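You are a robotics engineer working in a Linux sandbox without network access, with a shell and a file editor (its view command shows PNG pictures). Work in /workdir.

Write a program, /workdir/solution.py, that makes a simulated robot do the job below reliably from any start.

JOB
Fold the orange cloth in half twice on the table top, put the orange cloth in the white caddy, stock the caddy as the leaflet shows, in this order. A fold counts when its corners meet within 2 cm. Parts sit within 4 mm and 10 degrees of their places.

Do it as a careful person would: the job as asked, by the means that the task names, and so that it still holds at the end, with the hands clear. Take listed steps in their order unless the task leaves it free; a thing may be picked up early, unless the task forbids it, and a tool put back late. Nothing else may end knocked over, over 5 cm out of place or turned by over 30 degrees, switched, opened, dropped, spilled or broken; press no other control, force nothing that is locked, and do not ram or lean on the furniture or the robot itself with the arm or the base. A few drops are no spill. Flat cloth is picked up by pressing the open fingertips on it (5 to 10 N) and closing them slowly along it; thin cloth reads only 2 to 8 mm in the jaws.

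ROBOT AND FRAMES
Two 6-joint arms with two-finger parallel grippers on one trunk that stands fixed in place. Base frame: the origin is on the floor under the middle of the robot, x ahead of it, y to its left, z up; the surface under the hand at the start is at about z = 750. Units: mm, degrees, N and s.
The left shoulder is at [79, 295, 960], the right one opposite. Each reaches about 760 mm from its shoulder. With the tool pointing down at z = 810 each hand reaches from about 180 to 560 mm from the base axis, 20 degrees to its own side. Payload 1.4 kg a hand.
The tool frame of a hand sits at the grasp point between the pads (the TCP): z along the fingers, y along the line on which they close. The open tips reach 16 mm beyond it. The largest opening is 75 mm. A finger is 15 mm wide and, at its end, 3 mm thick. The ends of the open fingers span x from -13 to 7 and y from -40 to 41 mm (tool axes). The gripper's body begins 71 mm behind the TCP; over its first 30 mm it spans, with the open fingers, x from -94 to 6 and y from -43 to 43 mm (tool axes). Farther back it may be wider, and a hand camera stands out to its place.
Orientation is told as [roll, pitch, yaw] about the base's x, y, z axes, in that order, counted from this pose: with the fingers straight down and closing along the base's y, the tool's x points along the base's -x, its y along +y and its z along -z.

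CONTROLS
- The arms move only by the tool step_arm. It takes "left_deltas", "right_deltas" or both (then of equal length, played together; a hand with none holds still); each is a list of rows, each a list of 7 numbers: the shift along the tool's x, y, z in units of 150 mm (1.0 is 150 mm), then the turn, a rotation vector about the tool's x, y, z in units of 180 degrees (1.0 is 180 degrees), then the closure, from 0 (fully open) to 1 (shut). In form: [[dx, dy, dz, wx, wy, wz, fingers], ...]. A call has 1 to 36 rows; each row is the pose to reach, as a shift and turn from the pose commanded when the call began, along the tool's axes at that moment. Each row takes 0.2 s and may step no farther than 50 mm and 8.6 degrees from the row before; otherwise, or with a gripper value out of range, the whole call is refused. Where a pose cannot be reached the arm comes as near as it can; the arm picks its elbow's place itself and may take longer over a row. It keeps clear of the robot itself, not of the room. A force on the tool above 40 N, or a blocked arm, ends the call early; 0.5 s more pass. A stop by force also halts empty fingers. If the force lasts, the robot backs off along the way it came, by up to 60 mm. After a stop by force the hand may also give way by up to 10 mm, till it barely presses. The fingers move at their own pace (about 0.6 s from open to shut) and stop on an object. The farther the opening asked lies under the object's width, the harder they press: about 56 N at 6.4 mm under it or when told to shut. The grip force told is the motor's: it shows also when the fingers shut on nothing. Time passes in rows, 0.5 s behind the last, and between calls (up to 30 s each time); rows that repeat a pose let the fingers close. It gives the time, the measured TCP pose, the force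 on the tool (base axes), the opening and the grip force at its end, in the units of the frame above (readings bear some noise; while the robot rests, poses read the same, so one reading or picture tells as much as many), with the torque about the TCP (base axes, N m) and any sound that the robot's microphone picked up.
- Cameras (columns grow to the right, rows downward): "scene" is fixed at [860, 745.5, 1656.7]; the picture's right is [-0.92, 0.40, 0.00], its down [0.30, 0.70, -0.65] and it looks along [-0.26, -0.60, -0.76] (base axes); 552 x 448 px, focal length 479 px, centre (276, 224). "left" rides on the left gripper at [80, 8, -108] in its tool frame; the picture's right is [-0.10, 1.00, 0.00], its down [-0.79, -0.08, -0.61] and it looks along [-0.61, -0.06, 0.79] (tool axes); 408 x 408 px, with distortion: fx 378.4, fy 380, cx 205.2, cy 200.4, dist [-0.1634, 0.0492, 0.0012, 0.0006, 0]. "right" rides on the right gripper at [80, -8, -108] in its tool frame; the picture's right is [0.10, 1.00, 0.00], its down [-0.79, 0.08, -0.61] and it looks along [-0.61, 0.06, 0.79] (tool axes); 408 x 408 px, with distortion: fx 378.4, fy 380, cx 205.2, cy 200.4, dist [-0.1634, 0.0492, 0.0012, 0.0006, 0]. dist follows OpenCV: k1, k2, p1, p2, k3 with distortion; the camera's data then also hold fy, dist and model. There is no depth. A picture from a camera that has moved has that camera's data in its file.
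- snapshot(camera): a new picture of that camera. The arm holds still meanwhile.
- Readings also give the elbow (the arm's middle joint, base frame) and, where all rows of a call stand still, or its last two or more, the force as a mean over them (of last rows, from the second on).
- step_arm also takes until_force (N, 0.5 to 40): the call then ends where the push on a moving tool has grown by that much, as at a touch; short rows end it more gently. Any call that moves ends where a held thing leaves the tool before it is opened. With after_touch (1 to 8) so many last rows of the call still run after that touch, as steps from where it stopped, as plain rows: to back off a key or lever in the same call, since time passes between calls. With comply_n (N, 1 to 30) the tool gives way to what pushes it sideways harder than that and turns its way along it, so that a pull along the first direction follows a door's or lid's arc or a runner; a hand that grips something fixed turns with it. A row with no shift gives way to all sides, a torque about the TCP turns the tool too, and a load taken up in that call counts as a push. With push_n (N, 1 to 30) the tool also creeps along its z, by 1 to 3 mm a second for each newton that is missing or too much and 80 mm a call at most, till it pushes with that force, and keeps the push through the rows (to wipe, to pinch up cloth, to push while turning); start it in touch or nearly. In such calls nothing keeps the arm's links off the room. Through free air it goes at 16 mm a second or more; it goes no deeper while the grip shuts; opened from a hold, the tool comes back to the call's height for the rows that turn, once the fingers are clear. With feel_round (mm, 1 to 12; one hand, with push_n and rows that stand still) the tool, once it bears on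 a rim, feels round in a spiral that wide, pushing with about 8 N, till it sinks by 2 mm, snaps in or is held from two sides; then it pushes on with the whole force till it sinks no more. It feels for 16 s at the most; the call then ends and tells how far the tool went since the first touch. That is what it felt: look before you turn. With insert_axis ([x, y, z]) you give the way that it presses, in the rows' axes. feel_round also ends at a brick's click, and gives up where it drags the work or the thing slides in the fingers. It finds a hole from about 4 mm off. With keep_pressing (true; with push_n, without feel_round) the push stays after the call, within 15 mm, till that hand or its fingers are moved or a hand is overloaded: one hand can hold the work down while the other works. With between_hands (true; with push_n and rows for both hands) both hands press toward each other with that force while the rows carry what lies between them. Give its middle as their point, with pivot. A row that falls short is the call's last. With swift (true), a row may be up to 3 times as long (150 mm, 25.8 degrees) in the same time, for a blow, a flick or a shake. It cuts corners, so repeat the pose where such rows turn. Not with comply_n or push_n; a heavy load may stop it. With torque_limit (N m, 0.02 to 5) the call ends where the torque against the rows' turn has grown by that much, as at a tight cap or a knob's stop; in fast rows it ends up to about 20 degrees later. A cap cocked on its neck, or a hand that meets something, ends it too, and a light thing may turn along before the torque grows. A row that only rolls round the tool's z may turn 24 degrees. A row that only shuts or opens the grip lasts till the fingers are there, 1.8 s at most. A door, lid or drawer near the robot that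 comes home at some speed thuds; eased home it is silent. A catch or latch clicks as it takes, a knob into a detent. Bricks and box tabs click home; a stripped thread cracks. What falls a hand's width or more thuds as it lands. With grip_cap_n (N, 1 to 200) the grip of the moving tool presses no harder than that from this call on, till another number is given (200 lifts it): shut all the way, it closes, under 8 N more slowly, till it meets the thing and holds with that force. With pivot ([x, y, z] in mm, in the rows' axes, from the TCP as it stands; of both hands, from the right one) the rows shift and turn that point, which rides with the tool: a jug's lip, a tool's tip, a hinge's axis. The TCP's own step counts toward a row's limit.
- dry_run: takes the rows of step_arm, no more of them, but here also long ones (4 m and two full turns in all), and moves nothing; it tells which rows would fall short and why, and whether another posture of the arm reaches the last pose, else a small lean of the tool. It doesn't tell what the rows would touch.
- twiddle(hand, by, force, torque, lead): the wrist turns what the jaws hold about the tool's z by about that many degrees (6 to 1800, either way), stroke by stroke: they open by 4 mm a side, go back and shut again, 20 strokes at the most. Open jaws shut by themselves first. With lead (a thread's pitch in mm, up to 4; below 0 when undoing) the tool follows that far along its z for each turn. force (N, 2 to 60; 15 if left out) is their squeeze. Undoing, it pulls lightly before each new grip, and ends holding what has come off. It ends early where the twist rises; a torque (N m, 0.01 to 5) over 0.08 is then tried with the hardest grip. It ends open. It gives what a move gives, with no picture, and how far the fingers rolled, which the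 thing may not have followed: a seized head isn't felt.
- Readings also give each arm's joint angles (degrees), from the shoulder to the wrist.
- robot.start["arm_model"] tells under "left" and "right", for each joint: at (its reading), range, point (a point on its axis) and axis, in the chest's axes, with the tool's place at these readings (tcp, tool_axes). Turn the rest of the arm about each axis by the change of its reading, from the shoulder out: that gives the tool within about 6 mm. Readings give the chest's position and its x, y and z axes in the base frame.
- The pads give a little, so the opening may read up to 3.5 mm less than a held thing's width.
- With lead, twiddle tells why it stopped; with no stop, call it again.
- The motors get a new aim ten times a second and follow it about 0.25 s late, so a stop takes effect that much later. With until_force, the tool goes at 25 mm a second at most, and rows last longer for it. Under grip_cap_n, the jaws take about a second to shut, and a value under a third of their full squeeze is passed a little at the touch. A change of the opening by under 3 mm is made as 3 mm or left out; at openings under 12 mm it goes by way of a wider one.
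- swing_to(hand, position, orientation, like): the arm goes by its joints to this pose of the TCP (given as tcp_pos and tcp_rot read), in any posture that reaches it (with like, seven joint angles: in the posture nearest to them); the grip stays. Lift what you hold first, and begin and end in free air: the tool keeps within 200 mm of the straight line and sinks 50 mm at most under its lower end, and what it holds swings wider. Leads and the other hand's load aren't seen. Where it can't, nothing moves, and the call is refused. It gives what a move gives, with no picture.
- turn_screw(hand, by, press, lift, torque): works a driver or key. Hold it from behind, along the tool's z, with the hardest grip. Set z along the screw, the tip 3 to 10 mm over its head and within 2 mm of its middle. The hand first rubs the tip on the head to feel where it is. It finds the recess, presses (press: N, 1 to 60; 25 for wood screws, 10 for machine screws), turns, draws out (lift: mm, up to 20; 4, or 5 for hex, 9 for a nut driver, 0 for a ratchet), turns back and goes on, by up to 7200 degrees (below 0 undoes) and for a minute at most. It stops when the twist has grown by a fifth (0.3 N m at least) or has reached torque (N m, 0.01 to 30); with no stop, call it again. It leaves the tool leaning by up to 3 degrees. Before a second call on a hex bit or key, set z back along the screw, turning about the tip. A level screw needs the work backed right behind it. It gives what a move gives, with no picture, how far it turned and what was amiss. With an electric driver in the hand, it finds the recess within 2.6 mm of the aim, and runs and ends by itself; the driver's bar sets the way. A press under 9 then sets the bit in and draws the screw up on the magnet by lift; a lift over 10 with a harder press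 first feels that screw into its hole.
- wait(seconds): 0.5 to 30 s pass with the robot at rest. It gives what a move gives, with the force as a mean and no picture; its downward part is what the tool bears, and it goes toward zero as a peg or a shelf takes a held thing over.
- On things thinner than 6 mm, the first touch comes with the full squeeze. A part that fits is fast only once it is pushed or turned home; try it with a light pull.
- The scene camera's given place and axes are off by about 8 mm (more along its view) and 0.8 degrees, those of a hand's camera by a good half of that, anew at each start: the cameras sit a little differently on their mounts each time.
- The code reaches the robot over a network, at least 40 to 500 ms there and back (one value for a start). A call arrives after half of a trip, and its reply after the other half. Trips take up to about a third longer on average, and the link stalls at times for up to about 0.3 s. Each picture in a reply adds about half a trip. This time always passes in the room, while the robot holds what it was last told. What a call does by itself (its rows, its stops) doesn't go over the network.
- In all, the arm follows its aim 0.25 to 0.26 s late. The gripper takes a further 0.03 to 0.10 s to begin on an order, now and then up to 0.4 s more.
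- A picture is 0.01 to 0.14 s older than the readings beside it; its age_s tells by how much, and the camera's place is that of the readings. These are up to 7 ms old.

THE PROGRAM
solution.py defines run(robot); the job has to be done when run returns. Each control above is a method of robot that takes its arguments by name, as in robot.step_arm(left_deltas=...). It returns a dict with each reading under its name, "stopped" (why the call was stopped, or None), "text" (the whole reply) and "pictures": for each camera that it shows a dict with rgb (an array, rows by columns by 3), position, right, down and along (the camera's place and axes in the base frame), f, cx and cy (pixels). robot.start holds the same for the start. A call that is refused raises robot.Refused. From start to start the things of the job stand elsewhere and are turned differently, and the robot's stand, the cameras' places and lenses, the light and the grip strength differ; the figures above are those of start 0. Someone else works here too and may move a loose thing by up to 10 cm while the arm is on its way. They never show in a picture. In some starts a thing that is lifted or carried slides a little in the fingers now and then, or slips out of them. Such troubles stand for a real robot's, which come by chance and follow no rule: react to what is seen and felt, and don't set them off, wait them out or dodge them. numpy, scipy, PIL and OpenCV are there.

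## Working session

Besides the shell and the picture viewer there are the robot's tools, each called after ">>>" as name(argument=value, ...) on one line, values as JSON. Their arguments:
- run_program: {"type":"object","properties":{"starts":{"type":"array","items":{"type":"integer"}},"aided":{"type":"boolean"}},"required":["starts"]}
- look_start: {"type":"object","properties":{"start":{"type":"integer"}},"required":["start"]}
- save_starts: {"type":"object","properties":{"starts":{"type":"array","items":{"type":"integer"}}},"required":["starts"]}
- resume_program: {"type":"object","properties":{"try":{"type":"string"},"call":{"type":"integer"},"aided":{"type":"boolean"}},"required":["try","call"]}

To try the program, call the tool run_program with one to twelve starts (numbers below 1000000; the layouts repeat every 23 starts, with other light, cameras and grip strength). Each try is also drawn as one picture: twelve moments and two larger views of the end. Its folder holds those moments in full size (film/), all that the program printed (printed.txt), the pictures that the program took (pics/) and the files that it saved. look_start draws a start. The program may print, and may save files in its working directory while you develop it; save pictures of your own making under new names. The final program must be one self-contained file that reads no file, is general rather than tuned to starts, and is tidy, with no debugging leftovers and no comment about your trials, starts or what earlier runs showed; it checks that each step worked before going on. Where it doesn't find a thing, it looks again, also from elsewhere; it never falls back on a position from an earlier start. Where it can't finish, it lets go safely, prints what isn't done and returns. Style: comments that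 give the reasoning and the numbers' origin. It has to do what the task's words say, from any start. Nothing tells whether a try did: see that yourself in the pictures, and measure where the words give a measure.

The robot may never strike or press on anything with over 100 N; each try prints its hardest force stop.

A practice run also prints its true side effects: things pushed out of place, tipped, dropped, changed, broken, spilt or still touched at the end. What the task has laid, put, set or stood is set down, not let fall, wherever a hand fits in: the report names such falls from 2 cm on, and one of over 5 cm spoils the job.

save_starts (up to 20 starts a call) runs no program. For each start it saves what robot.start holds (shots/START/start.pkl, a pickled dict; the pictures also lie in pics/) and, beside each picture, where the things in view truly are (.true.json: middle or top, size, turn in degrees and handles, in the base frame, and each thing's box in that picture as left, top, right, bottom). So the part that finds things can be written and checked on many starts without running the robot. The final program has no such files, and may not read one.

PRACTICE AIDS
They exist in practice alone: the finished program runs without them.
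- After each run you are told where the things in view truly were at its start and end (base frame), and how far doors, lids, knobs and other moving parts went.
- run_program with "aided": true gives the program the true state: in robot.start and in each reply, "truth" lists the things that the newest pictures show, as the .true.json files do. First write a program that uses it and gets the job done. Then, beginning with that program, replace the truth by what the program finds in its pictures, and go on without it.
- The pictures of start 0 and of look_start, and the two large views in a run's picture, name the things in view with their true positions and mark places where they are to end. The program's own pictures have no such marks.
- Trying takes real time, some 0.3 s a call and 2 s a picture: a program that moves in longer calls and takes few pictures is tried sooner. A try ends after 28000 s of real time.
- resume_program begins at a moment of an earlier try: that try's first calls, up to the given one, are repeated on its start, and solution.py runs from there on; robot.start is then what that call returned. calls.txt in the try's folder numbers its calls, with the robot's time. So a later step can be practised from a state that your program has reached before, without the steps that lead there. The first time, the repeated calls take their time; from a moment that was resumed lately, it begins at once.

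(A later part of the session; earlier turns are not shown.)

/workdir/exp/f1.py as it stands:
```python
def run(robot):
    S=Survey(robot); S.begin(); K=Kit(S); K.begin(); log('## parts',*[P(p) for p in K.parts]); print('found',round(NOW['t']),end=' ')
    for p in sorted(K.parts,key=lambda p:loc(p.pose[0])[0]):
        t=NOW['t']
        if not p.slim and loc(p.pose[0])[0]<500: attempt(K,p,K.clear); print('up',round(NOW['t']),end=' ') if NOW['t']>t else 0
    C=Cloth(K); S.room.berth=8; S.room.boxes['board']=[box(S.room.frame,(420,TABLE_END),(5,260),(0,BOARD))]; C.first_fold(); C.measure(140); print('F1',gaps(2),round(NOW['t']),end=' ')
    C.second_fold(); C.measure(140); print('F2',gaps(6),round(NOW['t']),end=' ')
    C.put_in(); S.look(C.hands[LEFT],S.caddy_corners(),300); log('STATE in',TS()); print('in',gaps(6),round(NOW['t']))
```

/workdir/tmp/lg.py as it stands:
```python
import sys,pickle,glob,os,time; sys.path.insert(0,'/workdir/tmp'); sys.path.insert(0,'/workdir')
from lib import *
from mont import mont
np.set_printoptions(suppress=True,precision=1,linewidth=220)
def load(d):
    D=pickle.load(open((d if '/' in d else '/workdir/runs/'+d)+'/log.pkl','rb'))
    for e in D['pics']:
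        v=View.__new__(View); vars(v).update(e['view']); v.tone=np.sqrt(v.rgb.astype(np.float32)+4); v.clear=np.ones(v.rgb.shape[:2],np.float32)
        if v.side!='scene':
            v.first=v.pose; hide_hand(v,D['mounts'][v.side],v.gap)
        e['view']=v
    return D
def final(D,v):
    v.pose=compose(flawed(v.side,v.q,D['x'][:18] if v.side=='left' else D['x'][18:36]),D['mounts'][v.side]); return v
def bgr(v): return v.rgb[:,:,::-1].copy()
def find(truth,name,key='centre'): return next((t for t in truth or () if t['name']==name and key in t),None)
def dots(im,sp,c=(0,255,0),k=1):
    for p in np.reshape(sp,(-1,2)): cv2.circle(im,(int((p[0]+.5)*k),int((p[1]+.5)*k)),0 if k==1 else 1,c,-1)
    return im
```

>>> run_program(starts=[2543,2550,2551,2546,2534,2536,2530,2531], aided=true)

```text
start 2543: the program ran to its end; ended at 293 s after 145 calls; force stops 0; side effects: none; picture: runs/061_start2543/film.png
truly, at the start (base frame, mm): orange cloth middle [431.0, 324.0, 754.0], its own corners [[313.0, 452.0, 754.0], [304.0, 204.0, 753.0], [550.0, 210.0, 753.0], [554.0, 426.0, 753.0]], 97% lying open; white caddy top [463.0, 610.0, 754.0], turned -90.0 degrees; sealed blue spray middle [443.0, 43.0, 814.0], turned -4.0 degrees; small refill bottle middle [372.0, 26.0, 800.0], turned 86.0 degrees; small water bottle middle [452.0, 207.0, 771.0], turned 172.0 degrees; orange funnel middle [518.0, 102.0, 787.0], turned -4.0 degrees; neck brush middle [512.0, 36.0, 812.0], turned -4.0 degrees; small funnel middle [625.0, 365.0, 784.0], turned 0.0 degrees; kit board middle [451.0, 79.0, 769.0], turned -94.0 degrees; sponge middle [630.0, 240.0, 766.0]; white caddy middle [491.0, 610.0, 768.0], turned -90.0 degrees
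truly, at the end (base frame, mm): orange cloth middle [448.0, 561.0, 767.0], its own corners [[374.0, 512.0, 757.0], [399.0, 511.0, 763.0], [394.0, 511.0, 758.0], [372.0, 521.0, 771.0]], 28% lying open; white caddy top [463.0, 610.0, 754.0], turned -90.0 degrees; sealed blue spray middle [443.0, 43.0, 814.0], turned -4.0 degrees; small refill bottle middle [372.0, 26.0, 800.0], turned 86.0 degrees; small water bottle middle [403.0, 110.0, 800.0], turned 64.0 degrees; orange funnel middle [518.0, 102.0, 787.0], turned -4.0 degrees; neck brush middle [512.0, 36.0, 812.0], turned -4.0 degrees; white caddy middle [491.0, 610.0, 768.0], turned -90.0 degrees
truly, parts that move: black spray button slides from 0 (shut) to 6 (open) mm: -0 at the start, -0 to -0 on the way, -0 at the end
found 47| clear 73| s 2.4 3.1 F1 1 [1, 4] 163| s 6.1 F2 1 [7, 3, 24, 18, 25, 17] 241| s 8.8 in 1 [9, 5, 25, 24, 20, 29] 291| Not done: spray in its hole, refill bottle in its hole, water bottle in its hole, funnel in its hole, brush in its hole

start 2550: the program ran to its end; ended at 488 s after 237 calls; force stops 0; side effects: none; picture: runs/061_start2550/film.png
truly, at the start (base frame, mm): orange cloth middle [432.0, 321.0, 754.0], its own corners [[313.0, 448.0, 754.0], [306.0, 200.0, 753.0], [552.0, 209.0, 753.0], [554.0, 424.0, 753.0]], 98% lying open; white caddy top [463.0, 610.0, 754.0], turned -90.0 degrees; sealed blue spray middle [426.0, 20.0, 814.0], turned -103.0 degrees; small refill bottle middle [407.0, 204.0, 771.0], turned -168.0 degrees; small water bottle middle [345.0, 113.0, 800.0], turned 118.0 degrees; orange funnel middle [495.0, 113.0, 787.0], turned 9.0 degrees; neck brush middle [505.0, 48.0, 812.0], turned 9.0 degrees; kit board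 middle [435.0, 75.0, 769.0], turned -81.0 degrees
truly, at the end (base frame, mm): orange cloth middle [343.0, 399.0, 762.0], its own corners [[301.0, 456.0, 759.0], [275.0, 440.0, 731.0], [274.0, 431.0, 740.0], [301.0, 456.0, 753.0]], 29% lying open; white caddy top [463.0, 610.0, 754.0], turned -90.0 degrees; sealed blue spray middle [438.0, -56.0, 766.0], turned -171.0 degrees; small water bottle middle [346.0, 110.0, 800.0], turned 117.0 degrees; white caddy middle [491.0, 610.0, 768.0], turned -90.0 degrees
truly, parts that move: black spray button slides from 0 (shut) to 6 (open) mm: -0 at the start, -0 to -0 on the way, -0 at the end; white spray button slides from 0 (shut) to 6 (open) mm: -0 at the start, -0 to -0 on the way, -0 at the end
found 53| clear 85| s 2.4 3.3 F1 1 [1, 21] 181| s 6.8 F2 0 [2, 4, 33, 31, 29, 35] 259| s 74.8 s 75.0 s 74.6 s 74.6 s 74.8 [Trouble: the folded cloth could not be taken] s 74.6 s 75.0 s 75.0 s 74.8 s 74.8 [Trouble: the folded cloth could not be taken] [Given up: the folded cloth could not be taken] Not done: second fold, cloth in the caddy, spray in its hole, refill bottle in its hole, water bottle in its hole, funnel in its hole, brush in its hole

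start 2551: the program ran to its end; ended at 316 s after 155 calls; force stops 0; side effects: none; picture: runs/061_start2551/film.png
truly, at the start (base frame, mm): orange cloth middle [438.0, 331.0, 754.0], its own corners [[331.0, 468.0, 754.0], [302.0, 222.0, 753.0], [547.0, 208.0, 753.0], [569.0, 423.0, 753.0]], 98% lying open; table top top [750.0, 552.0, 750.0], turned 0.0 degrees; white caddy top [463.0, 610.0, 754.0], turned -90.0 degrees; sealed blue spray middle [409.0, 36.0, 814.0], turned -172.0 degrees; small refill bottle middle [349.0, -34.0, 768.0], turned -6.0 degrees; small water bottle middle [334.0, 119.0, 800.0], turned 136.0 degrees; orange funnel middle [409.0, 130.0, 787.0], turned -18.0 degrees; neck brush middle [480.0, 51.0, 812.0], turned -1.0 degrees; kit board middle [415.0, 90.0, 769.0], turned -91.0 degrees; small funnel middle [625.0, 365.0, 784.0], turned 0.0 degrees
truly, at the end (base frame, mm): orange cloth middle [452.0, 600.0, 769.0], its own corners [[379.0, 559.0, 769.0], [386.0, 560.0, 764.0], [383.0, 555.0, 758.0], [375.0, 579.0, 780.0]], 27% lying open; table top top [750.0, 552.0, 750.0], turned 0.0 degrees; white caddy top [463.0, 610.0, 754.0], turned -90.0 degrees; sealed blue spray middle [409.0, 36.0, 814.0], turned -172.0 degrees; small refill bottle middle [349.0, -34.0, 768.0], turned -6.0 degrees; small water bottle middle [441.0, -65.0, 794.0], turned 136.0 degrees; orange funnel middle [409.0, 130.0, 787.0], turned -18.0 degrees; white caddy middle [491.0, 610.0, 768.0], turned -90.0 degrees
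truly, parts that move: black spray button slides from 0 (shut) to 6 (open) mm: -0 at the start, -0 to -0 on the way, -0 at the end; bottle carton lid turns from 0 (shut) to 150 (open) degrees: -0 at the start, -0 to -0 on the way, -0 at the end
found 48| clear 76| s 2.4 2.7 F1 1 [7, 7] 196| s 4.4 F2 1 [13, 7, 9, 21, 11, 15] 265| s 8.8 in 1 [20, 6, 7, 25, 6, 22] 314| Not done: spray in its hole, refill bottle in its hole, water bottle in its hole, funnel in its hole, brush in its hole

start 2546: the program ran to its end; ended at 313 s after 159 calls; force stops 0; side effects: none; picture: runs/061_start2546/film.png
truly, at the start (base frame, mm): orange cloth middle [487.0, -78.0, 754.0], its own corners [[488.0, 96.0, 754.0], [312.0, -79.0, 753.0], [496.0, -243.0, 753.0], [647.0, -88.0, 753.0]], 99% lying open; table top top [850.0, -140.0, 750.0], turned -45.0 degrees; white caddy top [688.0, 104.0, 754.0], turned -135.0 degrees; sealed blue spray middle [280.0, -300.0, 814.0], turned 26.0 degrees; small refill bottle middle [399.0, -157.0, 771.0], turned -50.0 degrees; small water bottle middle [271.0, -150.0, 800.0], turned 146.0 degrees; orange funnel middle [370.0, -274.0, 787.0], turned -48.0 degrees; neck brush middle [322.0, -318.0, 812.0], turned -48.0 degrees; kit board middle [306.0, -244.0, 769.0], turned -138.0 degrees; wiping cloth middle [394.0, -449.0, 760.0], its own corners [[404.0, -396.0, 753.0], [512.0, -425.0, 753.0], [445.0, -493.0, 760.0], [262.0, -441.0, 767.0]], 65% lying open; sponge middle [544.0, -276.0, 766.0]; small funnel middle [629.0, -184.0, 784.0], turned -45.0 degrees; label middle [599.0, -439.0, 751.0], turned -45.0 degrees; label middle [623.0, -415.0, 751.0], turned -45.0 degrees; black spray button middle [705.0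, -278.0, 863.0], slid to -0.0 (shut 0.0, open 6.0)
truly, at the end (base frame, mm): orange cloth middle [678.0, 114.0, 769.0], its own corners [[695.0, 186.0, 762.0], [688.0, 193.0, 768.0], [695.0, 187.0, 774.0], [681.0, 197.0, 757.0]], 26% lying open; white caddy top [688.0, 104.0, 754.0], turned -135.0 degrees; sealed blue spray middle [280.0, -300.0, 814.0], turned 26.0 degrees; small refill bottle middle [265.0, -227.0, 800.0], turned 101.0 degrees; small water bottle middle [305.0, -211.0, 800.0], turned 146.0 degrees; orange funnel middle [370.0, -274.0, 787.0], turned -48.0 degrees; neck brush middle [322.0, -318.0, 812.0], turned -48.0 degrees; wiping cloth middle [394.0, -449.0, 760.0], its own corners [[404.0, -396.0, 753.0], [512.0, -425.0, 753.0], [445.0, -493.0, 760.0], [262.0, -441.0, 767.0]], 65% lying open; kit board middle [306.0, -244.0, 769.0], turned -138.0 degrees; bottle carton lid middle [533.0, -634.0, 878.0], turned to -0.0 degrees (shut 0.0, open 150.0); bottle carton middle [541.0, -626.0, 814.0], turned -45.0 degrees; sponge middle [544.0, -276.0, 766.0]
truly, parts that move: black spray button slides from 0 (shut) to 6 (open) mm: -0 at the start, -0 to -0 on the way, -0 at the end; bottle carton lid turns from 0 (shut) to 150 (open) degrees: -0 at the start, -0 to -0 on the way, -0 at the end; white spray button slides from 0 (shut) to 6 (open) mm: -0 at the start, -0 to -0 on the way, -0 at the end
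found 44| clear 122| s 2.3 3.4 F1 1 [13, 9] 208| s 4.2 F2 1 [12, 12, 16, 8, 4, 6] 271| s 10.3 in 1 [18, 9, 10, 17, 1, 8] 310| Not done: spray in its hole, refill bottle in its hole, water bottle in its hole, funnel in its hole, brush in its hole

start 2534: the program ran to its end; ended at 431 s after 210 calls; force stops 0; side effects: none; picture: runs/061_start2534/film.png
truly, at the start (base frame, mm): orange cloth middle [479.0, -26.0, 754.0], its own corners [[483.0, 149.0, 754.0], [305.0, -25.0, 753.0], [487.0, -190.0, 753.0], [639.0, -37.0, 753.0]], 97% lying open; white caddy top [688.0, 175.0, 754.0], turned -135.0 degrees; sealed blue spray middle [271.0, -231.0, 814.0], turned -171.0 degrees; small refill bottle middle [380.0, -70.0, 771.0], turned 67.0 degrees; small water bottle middle [293.0, -160.0, 800.0], turned -35.0 degrees; orange funnel middle [374.0, -209.0, 787.0], turned -44.0 degrees; neck brush middle [328.0, -257.0, 812.0], turned -44.0 degrees; kit board middle [308.0, -184.0, 769.0], turned -134.0 degrees; wiping cloth middle [394.0, -378.0, 760.0], its own corners [[404.0, -325.0, 753.0], [512.0, -355.0, 753.0], [445.0, -422.0, 760.0], [262.0, -370.0, 767.0]], 65% lying open; sponge middle [544.0, -205.0, 766.0]; label middle [599.0, -369.0, 751.0], turned -45.0 degrees; small funnel middle [629.0, -113.0, 784.0], turned -45.0 degrees; label middle [623.0, -345.0, 751.0], turned -45.0 degrees; dust cap middle [705.0, -207.0, 862.0], turned -5.0 degrees; black spray button middle [705.0, -207.0, 863.0], slid to -0.0 (shut 0.0, open 6.0); bottle carton lid middle [533.0, -563.0, 878.0], turned to -0.0 degrees (shut 0.0, open 150.0)
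truly, at the end (base frame, mm): orange cloth middle [683.0, 186.0, 768.0], its own corners [[687.0, 261.0, 763.0], [713.0, 266.0, 761.0], [691.0, 269.0, 768.0], [692.0, 264.0, 757.0]], 27% lying open; white caddy top [688.0, 175.0, 754.0], turned -135.0 degrees; sealed blue spray middle [271.0, -231.0, 814.0], turned -171.0 degrees; small refill bottle middle [247.0, -158.0, 800.0], turned -79.0 degrees; small water bottle middle [293.0, -160.0, 800.0], turned -35.0 degrees; orange funnel middle [374.0, -209.0, 787.0], turned -44.0 degrees; neck brush middle [328.0, -257.0, 812.0], turned -44.0 degrees; wiping cloth middle [394.0, -378.0, 760.0], its own corners [[404.0, -325.0, 753.0], [512.0, -355.0, 753.0], [445.0, -422.0, 760.0], [262.0, -370.0, 767.0]], 65% lying open; bottle carton lid middle [533.0, -563.0, 878.0], turned to -0.0 degrees (shut 0.0, open 150.0); kit board middle [308.0, -184.0, 769.0], turned -134.0 degrees; bottle carton middle [541.0, -555.0, 814.0], turned -45.0 degrees
truly, parts that move: black spray button slides from 0 (shut) to 6 (open) mm: -0 at the start, -0 to -0 on the way, -0 at the end; bottle carton lid turns from 0 (shut) to 150 (open) degrees: -0 at the start, -0 to -0 on the way, -0 at the end; white spray button slides from 0 (shut) to 6 (open) mm: -0 at the start, -0 to -0 on the way, -0 at the end
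found 47| clear 81| s 2.4 3.1 F1 1 [11, 18] 208| s 75.0 s 74.6 s 4.1 F2 1 [9, 8, 27, 11, 19, 19] 338| s 74.5 s 8.6 in 1 [6, 22, 26, 5, 9, 21] 428| Not done: spray in its hole, refill bottle in its hole, water bottle in its hole, funnel in its hole, brush in its hole

start 2536: the program ran to its end; ended at 289 s after 142 calls; force stops 0; side effects: none; picture: runs/061_start2536/film.png
truly, at the start (base frame, mm): orange cloth middle [478.0, -71.0, 754.0], its own corners [[350.0, 47.0, 754.0], [361.0, -201.0, 753.0], [605.0, -175.0, 753.0], [592.0, 41.0, 753.0]], 98% lying open; white caddy top [513.0, 210.0, 754.0], turned -90.0 degrees; sealed blue spray middle [421.0, -174.0, 770.0], turned -22.0 degrees; small refill bottle middle [478.0, -268.0, 800.0], turned 135.0 degrees; small water bottle middle [395.0, -330.0, 800.0], turned -136.0 degrees; orange funnel middle [543.0, -312.0, 787.0], turned -12.0 degrees; neck brush middle [529.0, -376.0, 812.0], turned -12.0 degrees; kit board middle [474.0, -325.0, 769.0], turned -102.0 degrees; white caddy middle [541.0, 210.0, 768.0], turned -90.0 degrees
truly, at the end (base frame, mm): orange cloth middle [498.0, 221.0, 768.0], its own corners [[442.0, 269.0, 762.0], [426.0, 264.0, 766.0], [434.0, 272.0, 773.0], [439.0, 267.0, 757.0]], 26% lying open; white caddy top [513.0, 210.0, 754.0], turned -90.0 degrees; sealed blue spray middle [441.0, -414.0, 808.0], turned -159.0 degrees; small refill bottle middle [478.0, -268.0, 800.0], turned 135.0 degrees; small water bottle middle [395.0, -330.0, 800.0], turned -136.0 degrees; orange funnel middle [543.0, -312.0, 787.0], turned -12.0 degrees; neck brush middle [529.0, -376.0, 812.0], turned -12.0 degrees; kit board middle [474.0, -325.0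, 769.0], turned -102.0 degrees
truly, parts that move: black spray button slides from 0 (shut) to 6 (open) mm: -0 at the start, -0 to -0 on the way, -0 at the end
found 46| clear 77| s 2.5 2.4 F1 1 [5, 2] 155| s 4.3 F2 1 [5, 16, 14, 8, 4, 9] 226| s 8.8 in 1 [4, 11, 17, 7, 9, 13] 285| Not done: spray in its hole, refill bottle in its hole, water bottle in its hole, funnel in its hole, brush in its hole

start 2530: the program ran to its end; ended at 344 s after 171 calls; force stops 0; side effects: none; picture: runs/061_start2530/film.png
truly, at the start (base frame, mm): orange cloth middle [488.0, 83.0, 754.0], its own corners [[494.0, 257.0, 754.0], [314.0, 86.0, 753.0], [494.0, -81.0, 753.0], [648.0, 69.0, 753.0]], 97% lying open; table top top [885.0, 36.0, 750.0], turned -45.0 degrees; white caddy top [723.0, 281.0, 754.0], turned -135.0 degrees; sealed blue spray middle [315.0, 48.0, 814.0], turned -55.0 degrees; small refill bottle middle [352.0, -32.0, 800.0], turned -54.0 degrees; small water bottle middle [290.0, -35.0, 800.0], turned -44.0 degrees; orange funnel middle [390.0, -92.0, 787.0], turned -54.0 degrees; neck brush middle [336.0, -130.0, 812.0], turned -54.0 degrees; wiping cloth middle [429.0, -272.0, 760.0], its own corners [[439.0, -219.0, 753.0], [548.0, -249.0, 753.0], [480.0, -316.0, 760.0], [297.0, -264.0, 767.0]], 65% lying open; bottle carton lid middle [569.0, -457.0, 878.0], turned to -0.0 degrees (shut 0.0, open 150.0); bottle carton middle [576.0, -449.0, 814.0], turned -45.0 degrees; kit board middle [329.0, -55.0, 769.0], turned -144.0 degrees
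truly, at the end (base frame, mm): orange cloth middle [723.0, 293.0, 768.0], its own corners [[734.0, 375.0, 762.0], [720.0, 377.0, 768.0], [736.0, 368.0, 773.0], [730.0, 373.0, 757.0]], 26% lying open; white caddy top [723.0, 281.0, 754.0], turned -135.0 degrees; sealed blue spray middle [256.0, -198.0, 808.0], turned -55.0 degrees; small refill bottle middle [352.0, -32.0, 800.0], turned -54.0 degrees; small water bottle middle [290.0, -35.0, 800.0], turned -44.0 degrees; orange funnel middle [390.0, -92.0, 787.0], turned -54.0 degrees; neck brush middle [336.0, -130.0, 812.0], turned -54.0 degrees; bottle carton lid middle [569.0, -457.0, 878.0], turned to -0.0 degrees (shut 0.0, open 150.0); wiping cloth middle [429.0, -272.0, 760.0], its own corners [[439.0, -219.0, 753.0], [548.0, -249.0, 753.0], [480.0, -316.0, 760.0], [297.0, -264.0, 767.0]], 65% lying open; bottle carton middle [576.0, -449.0, 814.0], turned -45.0 degrees
truly, parts that move: bottle carton lid turns from 0 (shut) to 150 (open) degrees: -0 at the start, -0 to -0 on the way, -0 at the end; black spray button slides from 0 (shut) to 6 (open) mm: -0 at the start, -0 to -0 on the way, -0 at the end
found 42| clear 65| s 2.9 2.9 F1 1 [1, 16] 166| s 74.5 s 4.9 F2 1 [1, 29, 9, 22, 22, 8] 293| s 9.0 in 1 [4, 18, 14, 8, 7, 11] 341| Not done: spray in its hole, refill bottle in its hole, water bottle in its hole, funnel in its hole, brush in its hole

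start 2531: the program ran to its end; ended at 385 s after 158 calls; force stops 0; side effects: none; picture: runs/061_start2531/film.png
truly, at the start (base frame, mm): orange cloth middle [502.0, 29.0, 754.0], its own corners [[510.0, 203.0, 754.0], [327.0, 34.0, 753.0], [505.0, -136.0, 753.0], [661.0, 13.0, 753.0]], 98% lying open; table top top [885.0, -34.0, 750.0], turned -45.0 degrees; white caddy top [723.0, 210.0, 754.0], turned -135.0 degrees; sealed blue spray middle [275.0, -134.0, 814.0], turned 153.0 degrees; small refill bottle middle [352.0, -98.0, 800.0], turned -96.0 degrees; small water bottle middle [310.0, -10.0, 794.0], turned 64.0 degrees; orange funnel middle [417.0, -164.0, 787.0], turned -45.0 degrees; neck brush middle [370.0, -211.0, 812.0], turned -45.0 degrees; kit board middle [351.0, -138.0, 769.0], turned -135.0 degrees; wiping cloth middle [429.0, -343.0, 760.0], its own corners [[440.0, -290.0, 753.0], [548.0, -319.0, 753.0], [481.0, -387.0, 760.0], [297.0, -335.0, 767.0]], 65% lying open; sponge middle [580.0, -169.0, 766.0]; small funnel middle [665.0, -78.0, 784.0], turned -45.0 degrees; label middle [635.0, -333.0, 751.0], turned -45.0 degrees
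truly, at the end (base frame, mm): orange cloth middle [710.0, 217.0, 767.0], its own corners [[722.0, 293.0, 762.0], [723.0, 301.0, 767.0], [715.0, 299.0, 773.0], [718.0, 295.0, 757.0]], 26% lying open; table top top [885.0, -34.0, 750.0], turned -45.0 degrees; white caddy top [723.0, 210.0, 754.0], turned -135.0 degrees; sealed blue spray middle [275.0, -134.0, 814.0], turned 153.0 degrees; small refill bottle middle [352.0, -98.0, 800.0], turned -96.0 degrees; small water bottle middle [239.0, -216.0, 794.0], turned 65.0 degrees; orange funnel middle [417.0, -164.0, 787.0], turned -45.0 degrees; neck brush middle [370.0, -211.0, 812.0], turned -45.0 degrees; wiping cloth middle [429.0, -343.0, 760.0], its own corners [[440.0, -290.0, 753.0], [548.0, -319.0, 753.0], [481.0, -387.0, 760.0], [297.0, -335.0, 767.0]], 65% lying open; bottle carton lid middle [569.0, -527.0, 878.0], turned to -0.0 degrees (shut 0.0, open 150.0); bottle carton middle [576.0, -519.0, 814.0], turned -45.0 degrees; kit board middle [351.0, -138.0, 769.0], turned -135.0 degrees
truly, parts that move: bottle carton lid turns from 0 (shut) to 150 (open) degrees: -0 at the start, -0 to -0 on the way, -0 at the end; black spray button slides from 0 (shut) to 6 (open) mm: -0 at the start, -0 to -0 on the way, -0 at the end; white spray button slides from 0 (shut) to 6 (open) mm: -0 at the start, -0 to -0 on the way, -0 at the end
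found 56| clear 85| s 2.3 2.3 F1 1 [4, 8] 231| s 5.8 F2 1 [4, 2, 7, 3, 6, 3] 316| s 8.5 in 1 [4, 8, 8, 5, 9, 8] 380| Not done: spray in its hole, refill bottle in its hole, water bottle in its hole, funnel in its hole, brush in its hole
```

```bash
cd /workdir; python tmp/f3.py 061; python tmp/f1.py 061 | cut -c1-250; cat tmp/f3.py
```

```text
2530 1 pre [-2.  0.] [ -7. -10.] laid [-1.  0.  6. -6. -4. 21.] free [-2.  0.  6. -6. -6. 21.] brought [-1.  0.  3. -6. -6. 20.] in [ -4.   1.   4. -10.  -1.   8.] 69.3,17.9,1. 60.7,-20.3,1.
2531 1 pre [0. 4.] [1. 8.] laid [ 0.  4.  2. -1. -5.  2.] free [ 0.  4. -1. -3. -3. -1.] brought [ 0.  5. -3. -2. -3.  0.] in [-1.  5. -7.  0.  0. -5.] 69.6,16.8,1. 60.9,-29.3,1.
2534 1 pre [10.  1.] [ 8. 17.] laid [  9.   0. -10.  13.  -7.   8.] free [  9.  -1. -14.  13.  -7.   8.] brought [  8.  -1. -13.  16.  -5.   9.] in [  6.  -2. -16.  13.  -3.  -4.] 68.9,27.2,1. 61.6,-10.,1.
2536 1 pre [-2.  5.] [2. 2.] laid [-2.  4.  3.  3. -3. 10.] free [-3.  4.  3. -9. -7.  3.] brought [-2.  5.  3. -8. -8.  5.] in [ -2.   3.   3. -13.  -5.  -5.] 39.9,18.1,1. 59.7,-0.3,-1.
2543 -1 pre [ 3. -1.] [0. 0.] laid [ 3. -1.  2. -5. -6.  3.] free [  3.  -1.  -1. -25.  -1. -18.] brought [  3.   0.   0. -25.   1. -17.] in [  0.   5.   1. -20.  10. -22.] 29.6,-42.,-1. 51.6,-39.6,-0.9
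2546 1 pre [ 1. 13.] [-1.  9.] laid [ 2. 12.  8.  3.  1.  8.] free [ 2. 12.  5. -4.  2.  8.] brought [ 2. 12.  5. -4.  2.  8.] in [-2. 18. -2.  8. -3. 17.] 49.9,16.8,1. 61.2,-9.5,1.
2551 -1 pre [ 7. -4.] [4. 6.] laid [ 7. -6.  5. -4.  2.  0.] free [  6.  -3.   2. -11.  14. -16.] brought [  5.  -2.   2. -10.  15. -13.] in [ 5.  3.  4. -4. 24. -8.] 29.7,-42.1,-1. 42.8,-37.9,-0.8
mean pre [2. 3.] [1. 5.] laid [ 3.  2.  2.  0. -3.  7.] free [ 2.  2.  0. -6. -1.  1.] brought [ 2.  3. -0. -6. -1.  2.] in [ 0.  5. -2. -4.  3. -3.]
std pre [4. 5.] [4. 8.] laid [4. 5. 5. 6. 3. 6.] free [ 4.  5.  6. 10.  7. 13.] brought [ 3.  5.  6. 11.  7. 12.] in [ 3.  6.  7. 11. 10. 11.]
put-in: brought, scooped, laid, free; y offsets then x offsets
2530 y [ 0. -6. 20.] [ 4. -2. 17.] [ 3. -4. 15.] [  1. -10.   8.] x [-1.  3. -6.] [-4.  1. -4.] [-4.  0. -5.] [-4.  4. -1.] bottom corner [139. -13.  21.] laid-tip [-47. -14. -10.] free-tip [-51. -12. -21.]
2531 y [ 5. -2.  0.] [7. 3. 4.] [ 6.  1. -1.] [ 5.  0. -5.] x [ 0. -3. -3.] [-3. -9. -3.] [-3. -9. -4.] [-1. -7.  0.] bottom corner [126. -14.  23.] laid-tip [-45. -14.  -9.] free-tip [-48. -14. -20.]
2534 y [-1. 16.  9.] [ 5. 16. 10.] [ 4. 14.  6.] [-2. 13. -4.] x [  8. -13.  -5.] [  6. -18. -10.] [  3. -19. -10.] [  6. -16.  -3.] bottom corner [125. -15.  17.] laid-tip [-39. -16. -14.] free-tip [-46. -15. -23.]
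2536 y [ 5. -8.  5.] [ 5. -8.  5.] [  5. -13.  -4.] [  3. -13.  -5.] x [-2.  3. -8.] [ -5.  -5. -13.] [ -6.  -5. -12.] [-2.  3. -5.] bottom corner [145. -23.  24.] laid-tip [-37. -24.  -8.] free-tip [-39. -22. -14.]
2543 y [  0. -25. -17.] [ -2. -20. -15.] [ -3. -27. -24.] [  5. -20. -22.] x [3. 0. 1.] [ 2. -2. -1.] [ 2. -2.  0.] [ 0.  1. 10.] bottom corner [370.  -9.  25.] laid-tip [45. -4.  3.] free-tip [ 44. -21. -24.]
2546 y [12. -4.  8.] [10. -1. 10.] [10. -2.  8.] [18.  8. 17.] x [2. 5. 2.] [2. 3. 2.] [2. 4. 2.] [-2. -2. -3.] bottom corner [132. -12.  31.] laid-tip [-46. -14.   0.] free-tip [-46. -23. -23.]
2551 y [ -2. -10. -13.] [ -4.  -9. -13.] [ -8. -14. -22.] [ 3. -4. -8.] x [ 5.  2. 15.] [ 5.  1. 18.] [ 7.  4. 21.] [ 5.  4. 24.] bottom corner [371. -15.  31.] laid-tip [45. -6. 13.] free-tip [ 40. -36. -25.]
061_start2530 looks 1 lying [29. 14.] tip-lying [62. 65.] z [75. 74.] lay tip-lying [19.  5.] bottom moved [ 3. -6.] free dy [ -1. -13.] dx [  0. -10.] ['40,0,1/2.9', '30,-30,1/2.9']
061_start2531 looks 1 lying [20.  9.] tip-lying [71. 69.] z [76. 76.] lay tip-lying [20. 12.] bottom moved [ 1. -7.] free dy [3. 7.] dx [-1.  0.] ['40,-10,1/2.3', '40,-40,1/2.3']
061_start2534 looks 1 lying [12.  2.] tip-lying [70. 85.] z [76. 72.] lay tip-lying [12. 27.] bottom moved [-6.  0.] free dy [ 0. 17.] dx [12.  6.] ['45,10,1/2.4', '25,-10,1/3.1']
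061_start2536 looks 1 lying [15.  4.] tip-lying [74. 84.] z [75. 72.] lay tip-lying [16. 18.] bottom moved [-3.  3.] free dy [5. 1.] dx [-1.  2.] ['40,20,-1/2.5', '40,-10,1/2.4']
061_start2543 looks 2 lying [ 0. 27.] tip-lying [52. 35.] z [67. 68.] lay tip-lying [20. 18.] bottom moved [ 3. -4.] free dy [0. 1.] dx [ 1. -4.] ['40,0,1/2.4', '30,-40,1/3.1']
061_start2546 looks 1 lying [24. 17.] tip-lying [68. 72.] z [68. 73.] lay tip-lying [28. 29.] bottom moved [0. 1.] free dy [12.  8.] dx [ 1. -1.] ['35,0,1/2.3', '25,-20,1/3.4']
061_start2550 looks 1 lying [ 9. 31.] tip-lying [80. 56.] z [74. 76.] lay tip-lying [18. 22.] bottom moved [ 4. -2.] free dy [ 0. 21.] dx [1. 1.] ['35,0,1/2.4', '25,-40,1/3.3']
061_start2551 looks 1 lying [12. 25.] tip-lying [76. 67.] z [73. 72.] lay tip-lying [24. 14.] bottom moved [ 0. -6.] free dy [ 6. -4.] dx [-4. -6.] ['35,0,1/2.4', '25,-40,1/2.7']
[  0.01   0.16   0.81 -23.84] 1.5630504550492474 4.136348026943574
[ -0.2    0.57   1.02 -39.55] 5.342311090951098 10.304731922762475
# corner offsets by stage; mirrored so that the open side is left. Layers from the bottom: 0 lying bottom, 1 lying top, 2 turned inner, 3 turned outer
import sys,re,glob,numpy as np
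np.set_printoptions(suppress=True,linewidth=220,precision=0)
def T(l): return np.array([[float(x) for x in c.split(',')] for c in l.split(' T ')[-1].split()[:4]])
A=[]
for d in sorted(sum([glob.glob(f'/workdir/runs/{r}_start*') for r in sys.argv[1:]],[])):
    L=[l.replace('array','') for l in open(d+'/log.txt')]
    fr=[i for i,l in enumerate(L) if 'STATE free' in l]; la=[i for i,l in enumerate(L) if 'STATE laid' in l]
    if len(fr)!=3: continue
    sc=[max(i for i in range(a) if 'STATE scooped' in L[i]) for a in la]
    me=[max(i for i in range(a) if '## measure' in L[i]) for a in sc]
    pt=[l for l in L[:sc[1]] if '## plan_turn' in l][-1].split('plan_turn')[1].split('  ')[0]
    side=int(pt.split()[2]); o=[3,0,1,2] if side==1 else [2,1,0,3]
    def rel(i): C=T(L[i])[o,:2]*(side,1); return C-C[0]
    a=rel(me[1]); b=rel(la[1]); c=rel(fr[1]); m=rel(me[2]); e=rel(la[2]); f=rel(fr[2])
    lj=re.findall(r'\[([^\[\]]*)\]',L[la[1]])[2]; pj=re.findall(r'\[([^\[\]]*)\]',L[la[2]])
    print(d[-4:],side,'pre',a[1],a[2]-a[3],'laid',b[1:].ravel(),'free',c[1:].ravel(),'brought',m[1:].ravel(),'in',f[1:].ravel(),lj.replace(' ',''),pj[2].replace(' ',''))
    A.append(np.r_[a[1],a[2]-a[3],b[1:].ravel(),c[1:].ravel(),m[1:].ravel(),f[1:].ravel()])
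A=np.array(A)
for n,f in (('mean',A.mean(0)),('std',A.std(0))): print(n,'pre',f[:2],f[2:4],'laid',f[4:10],'free',f[10:16],'brought',f[16:22],'in',f[22:])
print('put-in: brought, scooped, laid, free; y offsets then x offsets')
for d in sorted(sum([glob.glob(f'/workdir/runs/{r}_start*') for r in sys.argv[1:]],[])):
    L=[l.replace('array','') for l in open(d+'/log.txt')]
    fr=[i for i,l in enumerate(L) if 'STATE free' in l]; la=[i for i,l in enumerate(L) if 'STATE laid' in l]
    if len(fr)!=3: continue
    sc=[max(i for i in range(a) if 'STATE scooped' in L[i]) for a in la]
    me=[max(i for i in range(a) if '## measure' in L[i]) for a in sc]
    side=int([l for l in L[:sc[1]] if '## plan_turn' in l][-1].split('plan_turn')[1].split()[2]); o=[3,0,1,2] if side==1 else [2,1,0,3]
    def rel(i): C=T(L[i])[o,:2]*(side,1); return C[1:]-C[0]
    st=[me[2],sc[2],la[2],fr[2]]
    tip=np.array(re.findall(r'\[([^\[\]]*)\]',L[la[2]])[0].split(','),float)
    print(d[-4:],'y',*[rel(i)[:,1] for i in st],'x',*[rel(i)[:,0] for i in st],'bottom corner',T(L[sc[2]])[o[0]],'laid-tip',T(L[la[2]])[o[0]]-tip,'free-tip',T(L[fr[2]])[o[0]]-tip)
```

```bash
cd /workdir; cat tmp/f4.py; python tmp/f4.py 043 061 | cut -c1-250
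```

```text
import sys,re,glob,numpy as np
np.set_printoptions(suppress=True,linewidth=220,precision=0)
def T(l): return np.array([[float(x) for x in c.split(',')] for c in l.split(' T ')[-1].split()[:4]])
def V(l): return [np.array(x.replace(',',' ').split(),float) for x in re.findall(r'\[([^\[\]()]*)\]',l)]
for fold in (0,1):
  print('fold',fold+1); A=[]
  for d in sorted(sum([glob.glob(f'/workdir/runs/{r}_start*') for r in sys.argv[1:]],[])):
    L=[l.replace('array','') for l in open(d+'/log.txt')]
    fr=[i for i,l in enumerate(L) if 'STATE free' in l]; la=[i for i,l in enumerate(L) if 'STATE laid' in l]
    if len(fr)<=fold: continue
    a,f=la[fold],fr[fold]; sk=max(i for i in range(a) if '## seek' in L[i]); rb=max(i for i in range(sk) if '## rim_below' in L[i])
    sc=max(i for i in range(a) if 'STATE scooped' in L[i]); me=max(i for i in range(sc) if '## measure' in L[i])
    seen=dict(zip(map(int,re.findall(r'(-?1): ',L[sk])),V(L[sk]))); v=V(L[a]); K,P,Q=T(L[rb]),T(L[a]),T(L[f])
    if fold==0:
      out=[]
      for k,(side,top,bot) in enumerate(((-1,0,3),(1,1,2))):
        tip,hook=v[3*k],v[3*k+1]; e=seen.get(side,np.full(2,np.nan))-K[bot,:2]
        row=np.r_[e,(P-K)[bot,:2],P[top]-tip,hook,(Q-P)[top,:2],(Q[top]-Q[bot])[:2]]; out.append(row)
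        print(d[-4:],side,'seen-true',row[:2],'lying moved',row[2:4],'held-tip',row[4:7],'hook',hook,'fell',row[9:11],'off',row[11:],'lying',K[bot,:2],'jaws',v[3*k+2])
      A.append(out)
    else:
      side=-next(iter(seen)) if seen else 1; o=[3,0,1,2] if side==1 else [2,1,0,3]; tip,hook=v[:2]; m=np.array((side,1)); M=T(L[me])
      row=np.r_[(seen.get(-side,np.full(2,np.nan))-K[o[0],:2])*m,(P-K)[o[0],:2]*m,(P[o[3]]-tip)[:2]*m,(P[o[2]]-tip)[:2]*m,hook*m,(Q-P)[o[3],:2]*m,(Q[o[3]]-Q[o[0]])[:2]*m,(M[o[2]]-M[o[3]])[:2]*m]
      print(d[-4:],side,'seen-true',row[:2],'lying moved',row[2:4],'outer-tip',row[4:6],'inner-tip',row[6:8],'hook',row[8:10],'fell',row[10:12],'off',row[12:14],'pre',row[14:],'jaws',v[2]); A.append(row)
  print(np.nanmean(A,0)); print(np.nanstd(A,0))
fold 1
2507 -1 seen-true [-2.  0.] lying moved [-1.  3.] held-tip [-19.  -1.   7.] hook [-22. -10.] fell [  1. -12.] off [ 8. -1.] lying [156.  18.] jaws [26. -0.  1.]
2507 1 seen-true [-2. -4.] lying moved [-4.  0.] held-tip [16. -5. 17.] hook [ 20. -19.] fell [  7. -17.] off [ 7. 13.] lying [397.  20.] jaws [ 27. -30.   1.]
2511 -1 seen-true [-4. -0.] lying moved [-1.  1.] held-tip [-18.  -3.   9.] hook [-21. -13.] fell [  2. -16.] off [7. 6.] lying [153.   7.] jaws [32. 10.  1.]
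2511 1 seen-true [-2.  3.] lying moved [0. 0.] held-tip [25. -2. 13.] hook [ 22. -11.] fell [ 4. -7.] off [ 8. 19.] lying [392.   4.] jaws [ 20. -12.   1.]
2514 -1 seen-true [-0.  1.] lying moved [-2.  2.] held-tip [-16.  -6.  10.] hook [-18. -14.] fell [  0. -13.] off [9. 3.] lying [137.  13.] jaws [ 30. -10.   1.]
2514 1 seen-true [ 3. -2.] lying moved [2. 0.] held-tip [18. 15.  8.] hook [ 25. -11.] fell [  1. -15.] off [ 3. 17.] lying [378.   0.] jaws [-22. -25.   1.]
2515 -1 seen-true [-2.  1.] lying moved [-4.  7.] held-tip [-19.  -5.  12.] hook [-22. -16.] fell [  0. -15.] off [ 9. -3.] lying [156.  17.] jaws [25.  0.  1.]
2515 1 seen-true [-2. -4.] lying moved [-1.  0.] held-tip [27. -2. 10.] hook [ 26. -13.] fell [  3. -14.] off [ 3. 10.] lying [397.  22.] jaws [ 27. -31.   1.]
2523 -1 seen-true [ 1. -1.] lying moved [-1.  2.] held-tip [-20.  -3.  12.] hook [-21. -14.] fell [ -2. -12.] off [9. 2.] lying [141.  25.] jaws [13.  2.  1.]
2523 1 seen-true [ 2. -1.] lying moved [0. 0.] held-tip [19. -8. 15.] hook [ 24. -15.] fell [ 3. -3.] off [ 5. 19.] lying [381.   9.] jaws [ 37. -21.   1.]
2524 -1 seen-true [-1. -0.] lying moved [2. 6.] held-tip [-16.  -1.   5.] hook [-18. -10.] fell [ -1. -13.] off [4. 2.] lying [143.   8.] jaws [26. 30. -1.]
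2524 1 seen-true [4. 1.] lying moved [-1.  5.] held-tip [15. -6. 11.] hook [ 20. -14.] fell [  1. -11.] off [7. 6.] lying [384.   4.] jaws [ 26. -10.   1.]
2526 -1 seen-true [1. 0.] lying moved [-1.  1.] held-tip [-20.  -6.   9.] hook [-19. -15.] fell [ -1. -13.] off [5. 2.] lying [142.  28.] jaws [ 27. -10.   1.]
2526 1 seen-true [ 0. -4.] lying moved [-4. -2.] held-tip [22. -1.  4.] hook [26. -8.] fell [  3. -10.] off [ 4. 11.] lying [383.  16.] jaws [ 27. -41.   1.]
2527 -1 seen-true [1. 0.] lying moved [-4.  9.] held-tip [-22.  -6.  16.] hook [-23. -15.] fell [  1. -14.] off [ 8. -8.] lying [173.   8.] jaws [27. -0.  1.]
2527 1 seen-true [ 2. -1.] lying moved [ 1. -4.] held-tip [20.  3. 16.] hook [ 22. -16.] fell [  9. -36.] off [8. 4.] lying [411.  36.] jaws [-10. -33.   1.]
2530 -1 seen-true [-3. -1.] lying moved [-4.  5.] held-tip [-19.  -7.  19.] hook [-22. -16.] fell [ -9. -15.] off [ 0. -1.] lying [143.  29.] jaws [25.  0.  1.]
2530 1 seen-true [ -4. -11.] lying moved [0. 0.] held-tip [14. -9. 21.] hook [24. -7.] fell [  1. -15.] off [-10. -13.] lying [384.  14.] jaws [ 27. -31.   1.]
2531 -1 seen-true [3. 0.] lying moved [-1.  1.] held-tip [-25.  -5.  12.] hook [-22. -14.] fell [ -5. -12.] off [-1.  3.] lying [136.  20.] jaws [ 27. -10.   1.]
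2531 1 seen-true [ 4. -4.] lying moved [-1. -2.] held-tip [16. -0.  5.] hook [22. -6.] fell [  3. -10.] off [0. 7.] lying [376.   9.] jaws [ 27. -40.   1.]
2534 -1 seen-true [-6. -0.] lying moved [-2.  0.] held-tip [-11.  -6.  14.] hook [-25.  -8.] fell [ -5. -12.] off [12.  0.] lying [146.  12.] jaws [34. 11.  1.]
2534 1 seen-true [-5.  3.] lying moved [-1. -1.] held-tip [27. -3. 12.] hook [ 24. -13.] fell [ 5. -6.] off [ 6. 17.] lying [386.   2.] jaws [ 19. -12.   1.]
2536 -1 seen-true [ 4. -1.] lying moved [3. 2.] held-tip [-21.  -4.  14.] hook [-18. -14.] fell [ -1. -12.] off [-1.  5.] lying [136.  15.] jaws [24. 21. -1.]
2536 1 seen-true [3. 2.] lying moved [-1.  4.] held-tip [17. -7. 12.] hook [ 22. -14.] fell [  0. -11.] off [2. 1.] lying [377.   4.] jaws [ 28. -10.   1.]
2543 -1 seen-true [0. 1.] lying moved [-2.  3.] held-tip [-11.  -6.  14.] hook [-20.  -9.] fell [ -2. -14.] off [1. 0.] lying [166.   0.] jaws [26. -0.  1.]
2543 1 seen-true [ 1. -2.] lying moved [0. 0.] held-tip [18. -8. 19.] hook [ 26. -16.] fell [ 14. -13.] off [-4.  1.] lying [405.  27.] jaws [ 27. -40.   1.]
2546 -1 seen-true [0. 0.] lying moved [0. 0.] held-tip [-22.  -4.  12.] hook [-21. -18.] fell [  1. -12.] off [ 1. 12.] lying [144.  24.] jaws [16.  5.  1.]
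2546 1 seen-true [-0. -2.] lying moved [-2.  0.] held-tip [20. -3. 16.] hook [ 24. -17.] fell [  1. -17.] off [-1.  8.] lying [385.  17.] jaws [ 14. -23.   1.]
2550 -1 seen-true [-2. -1.] lying moved [-3.  5.] held-tip [-18.  -7.  13.] hook [-20. -16.] fell [  0. -12.] off [1. 0.] lying [162.   9.] jaws [25.  0.  1.]
2550 1 seen-true [-1. -4.] lying moved [-4. -1.] held-tip [15.  6. 24.] hook [ 23. -12.] fell [11. -8.] off [ 1. 21.] lying [401.  31.] jaws [-13. -32.   1.]
2551 -1 seen-true [ 2. -0.] lying moved [-2.  1.] held-tip [-18.  -6.  15.] hook [-21. -14.] fell [ -4. -13.] off [-4.  6.] lying [154.  12.] jaws [26. -0.  1.]
2551 1 seen-true [-2. -4.] lying moved [0. 0.] held-tip [15. -8. 22.] hook [ 24. -16.] fell [ 12. -16.] off [-6. -4.] lying [393.  25.] jaws [ 27. -40.   1.]
[[ -1.  -0.  -1.   3. -18.  -5.  12. -21. -14.  -2. -13.   4.   2.]
 [  0.  -2.  -1.  -0.  19.  -2.  14.  23. -13.   5. -13.   2.   9.]]
[[2. 1. 2. 3. 4. 2. 3. 2. 3. 3. 1. 5. 4.]
 [3. 3. 2. 2. 4. 6. 6. 2. 3. 4. 7. 5. 9.]]
fold 2
2507 1 seen-true [ 2. -1.] lying moved [ 0. -4.] outer-tip [-16.  -8.] inner-tip [-16.  -5.] hook [ 22. -18.] fell [ 4. -2.] off [12. -2.] pre [ 7. 14.] jaws [69. 16.  1.]
2511 1 seen-true [-2. -1.] lying moved [-1. -4.] outer-tip [-46.  -9.] inner-tip [-50.  -4.] hook [ 42. -16.] fell [-1.  1.] off [-5. -1.] pre [ 8. 19.] jaws [69. 27.  1.]
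2514 1 seen-true [ 5. -1.] lying moved [ 0. -6.] outer-tip [-36. -12.] inner-tip [-33.  -5.] hook [ 30. -16.] fell [ 9. -5.] off [ 8. -9.] pre [ 5. 18.] jaws [69. 17.  1.]
2515 1 seen-true [ 0. -0.] lying moved [ -1. -12.] outer-tip [-21. -17.] inner-tip [-19. -14.] hook [ 23. -15.] fell [ 2. -2.] off [ 7. -5.] pre [ 4. 10.] jaws [70. 17.  1.]
2523 1 seen-true [ 4. -2.] lying moved [ -2. -15.] outer-tip [-39.  -9.] inner-tip [-41.  -4.] hook [ 30. -20.] fell [-5. 10.] off [-7. 20.] pre [ 8. 17.] jaws [50. 18.  1.]
2524 1 seen-true [ 6. -1.] lying moved [  3. -21.] outer-tip [-25.  -8.] inner-tip [-25. -12.] hook [ 24. -22.] fell [-1. -8.] off [ 0. 14.] pre [6. 6.] jaws [41. 19.  1.]
2526 1 seen-true [ 4. -0.] lying moved [-1. -8.] outer-tip [-26. -14.] inner-tip [-22. -14.] hook [ 22. -21.] fell [-1.  2.] off [1. 6.] pre [ 5. 12.] jaws [70. 19.  1.]
2527 1 seen-true [ 3. -4.] lying moved [  0. -10.] outer-tip [-10.  -3.] inner-tip [-16.  -9.] hook [ 24. -18.] fell [ 11. -56.] off [ 27. -43.] pre [8. 2.] jaws [19. 45.  1.]
2530 1 seen-true [-4.  0.] lying moved [-2. -3.] outer-tip [-25.   7.] inner-tip [-15. -20.] hook [ 21. -16.] fell [ 0. -1.] off [-6. 21.] pre [ -7. -10.] jaws [69. 18.  1.]
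2531 1 seen-true [5. 0.] lying moved [ 0. -1.] outer-tip [-29. -14.] inner-tip [-22. -18.] hook [ 22. -20.] fell [ 2. -3.] off [-3. -1.] pre [1. 8.] jaws [70. 17.  1.]
2534 1 seen-true [-4. -1.] lying moved [0. 0.] outer-tip [-44.  -4.] inner-tip [-47.   1.] hook [ 40. -20.] fell [0. 0.] off [-7.  8.] pre [ 8. 17.] jaws [69. 27.  1.]
2536 1 seen-true [0. 1.] lying moved [  2. -21.] outer-tip [-26.  -9.] inner-tip [-20. -16.] hook [ 21. -18.] fell [-3. -9.] off [-7.  3.] pre [2. 2.] jaws [40. 18.  1.]
2543 -1 seen-true [-4.  1.] lying moved [  2. -19.] outer-tip [-23.  -9.] inner-tip [-15. -17.] hook [ 24. -19.] fell [  5. -22.] off [ -1. -18.] pre [-0.  0.] jaws [ 30. -42.  -1.]
2546 1 seen-true [ 2. -0.] lying moved [-5. -9.] outer-tip [-36.  -3.] inner-tip [-29.  -8.] hook [ 29. -20.] fell [1. 0.] off [2. 8.] pre [-1.  9.] jaws [50. 17.  1.]
2550 1 seen-true [-1. -1.] lying moved [ -2. -10.] outer-tip [-29.  -4.] inner-tip [-18. -24.] hook [ 32. -16.] fell [  9. -25.] off [ 15. -27.] pre [ 2. 17.] jaws [40. 42.  1.]
2551 -1 seen-true [-3.  3.] lying moved [ -0. -22.] outer-tip [-19. -11.] inner-tip [-16. -15.] hook [ 23. -13.] fell [ 13. -18.] off [ 14. -16.] pre [4. 6.] jaws [ 30. -42.  -1.]
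[  1.  -0.  -0. -10. -28.  -8. -25. -11.  27. -18.   3.  -9.   3.  -3.   4.   9.]
[ 3.  1.  2.  7.  9.  6. 11.  7.  6.  2.  5. 15. 10. 17.  4.  8.]
```

```bash
cd /workdir; cat show.py; for s in 2530 2534 2550; do grep -n "STATE\|PIC\|## measure" runs/061_start$s/log.txt | cut -c1-130 | awk '/STATE free/{c++} c==1' | head -12; done
```

```text
import sys; sys.path.insert(0,'/workdir/tmp')
from lg import *
# show.py cols scale run i,j,k [run i,j,k ...]
cols,scale=int(sys.argv[1]),float(sys.argv[2]); ims=[];lb=[]
for run,idx in zip(sys.argv[3::2],sys.argv[4::2]):
    L=pickle.load(open(f'runs/{run}/log.pkl','rb'))['pics']
    for i in map(int,idx.split(',')):
        im=L[i]['view']['rgb'][:,:,::-1]; s=L[i]['view']['side']
        ims.append(im[:340] if s!='scene' else im[60:400,100:508]); lb.append(f'{run[9:]}:{i}{s[0]}')
mont(ims,'tmp/a.png',cols,scale,lb)
207: 155.0 c80 STATE free 24 T 139,31,9 374,-5,10 384,8,7 139,32,3
217: 165.8 c84 PIC 25 left measure
221: 165.8 c84 ## measure [139.1  36.8 380.7  -3.1] T 139,31,9 374,-5,10 384,8,7 139,32,3 0.1s
226: 167.4 c86 PIC 26 left measure
230: 167.4 c86 ## measure [139.6  35.9 380.9  -4.7] T 139,31,9 374,-5,10 384,8,7 139,32,3 0.1s
236: 179.8 c89 PIC 27 left g
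238: 179.8 c90 PIC 28 right g
266: 205.4 c103 PIC 29 left measure
270: 205.4 c103 ## measure [136.2  -3.4 379.6 -24.1] T 136,-6,9 373,-24,9 383,-10,6 137,-5,3 0.1s
276: 214.1 c106 PIC 30 left g
278: 214.1 c107 PIC 31 right g
296: 230.4 c115 PIC 32 left measure
253: 200.4 c91 STATE free 27 T 153,6,9 392,19,11 386,2,9 141,6,3
260: 207.6 c94 PIC 28 left measure
264: 207.6 c94 ## measure [141.9   8.  381.4   4.2] T 153,6,9 392,19,11 386,2,9 141,6,3 0.1s
269: 209.8 c96 PIC 29 left measure
273: 209.8 c96 ## measure [142.5   6.9 384.3   3.2] T 153,6,9 392,19,11 386,2,9 141,6,3 0.1s
279: 218.6 c99 PIC 30 left g
281: 218.6 c100 PIC 31 right g
299: 235.6 c108 PIC 32 left measure
303: 235.6 c108 ## measure [138.7  -4.7 378.4 -19.4] T 152,-5,9 391,-3,11 384,-20,7 141,-5,3 0.1s
313: 241.4 c110 PIC 33 left scoop
318: 241.4 c111 PIC 34 left scoop
319: 241.4 c111 STATE scooped 34 T 152,-5,9 391,-3,11 384,-20,7 141,-5,3
209: 171.8 c76 STATE free 24 T 160,13,10 400,50,10 399,29,8 159,13,3
216: 181.0 c79 PIC 25 left measure
220: 181.0 c79 ## measure [157.   15.8 397.6  32.5] T 160,13,10 400,50,10 399,29,8 159,13,3 0.1s
225: 183.5 c81 PIC 26 left measure
229: 183.5 c81 ## measure [156.3  16.9 397.6  32.7] T 160,13,10 400,50,10 399,29,8 159,13,3 0.1s
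236: 194.4 c84 PIC 27 left g
238: 194.4 c85 PIC 28 right g
258: 216.4 c94 PIC 29 left measure
262: 216.4 c94 ## measure [139.2  -5.8 382.3 -18.1] T 143,-10,9 386,-3,10 384,-20,5 142,-9,3 0.1s
272: 222.3 c96 PIC 30 left scoop
281: 230.2 c101 PIC 31 left scoop
282: 230.2 c101 STATE scooped 31 T 137,-5,10 375,-21,44 377,-11,26 137,-5,3
```

```bash
cd /workdir; python show.py 4 1 061_start2530 25,29,27,28 061_start2534 28,32,33,34 061_start2550 25,29,30,24
```

```text
(no output)
```

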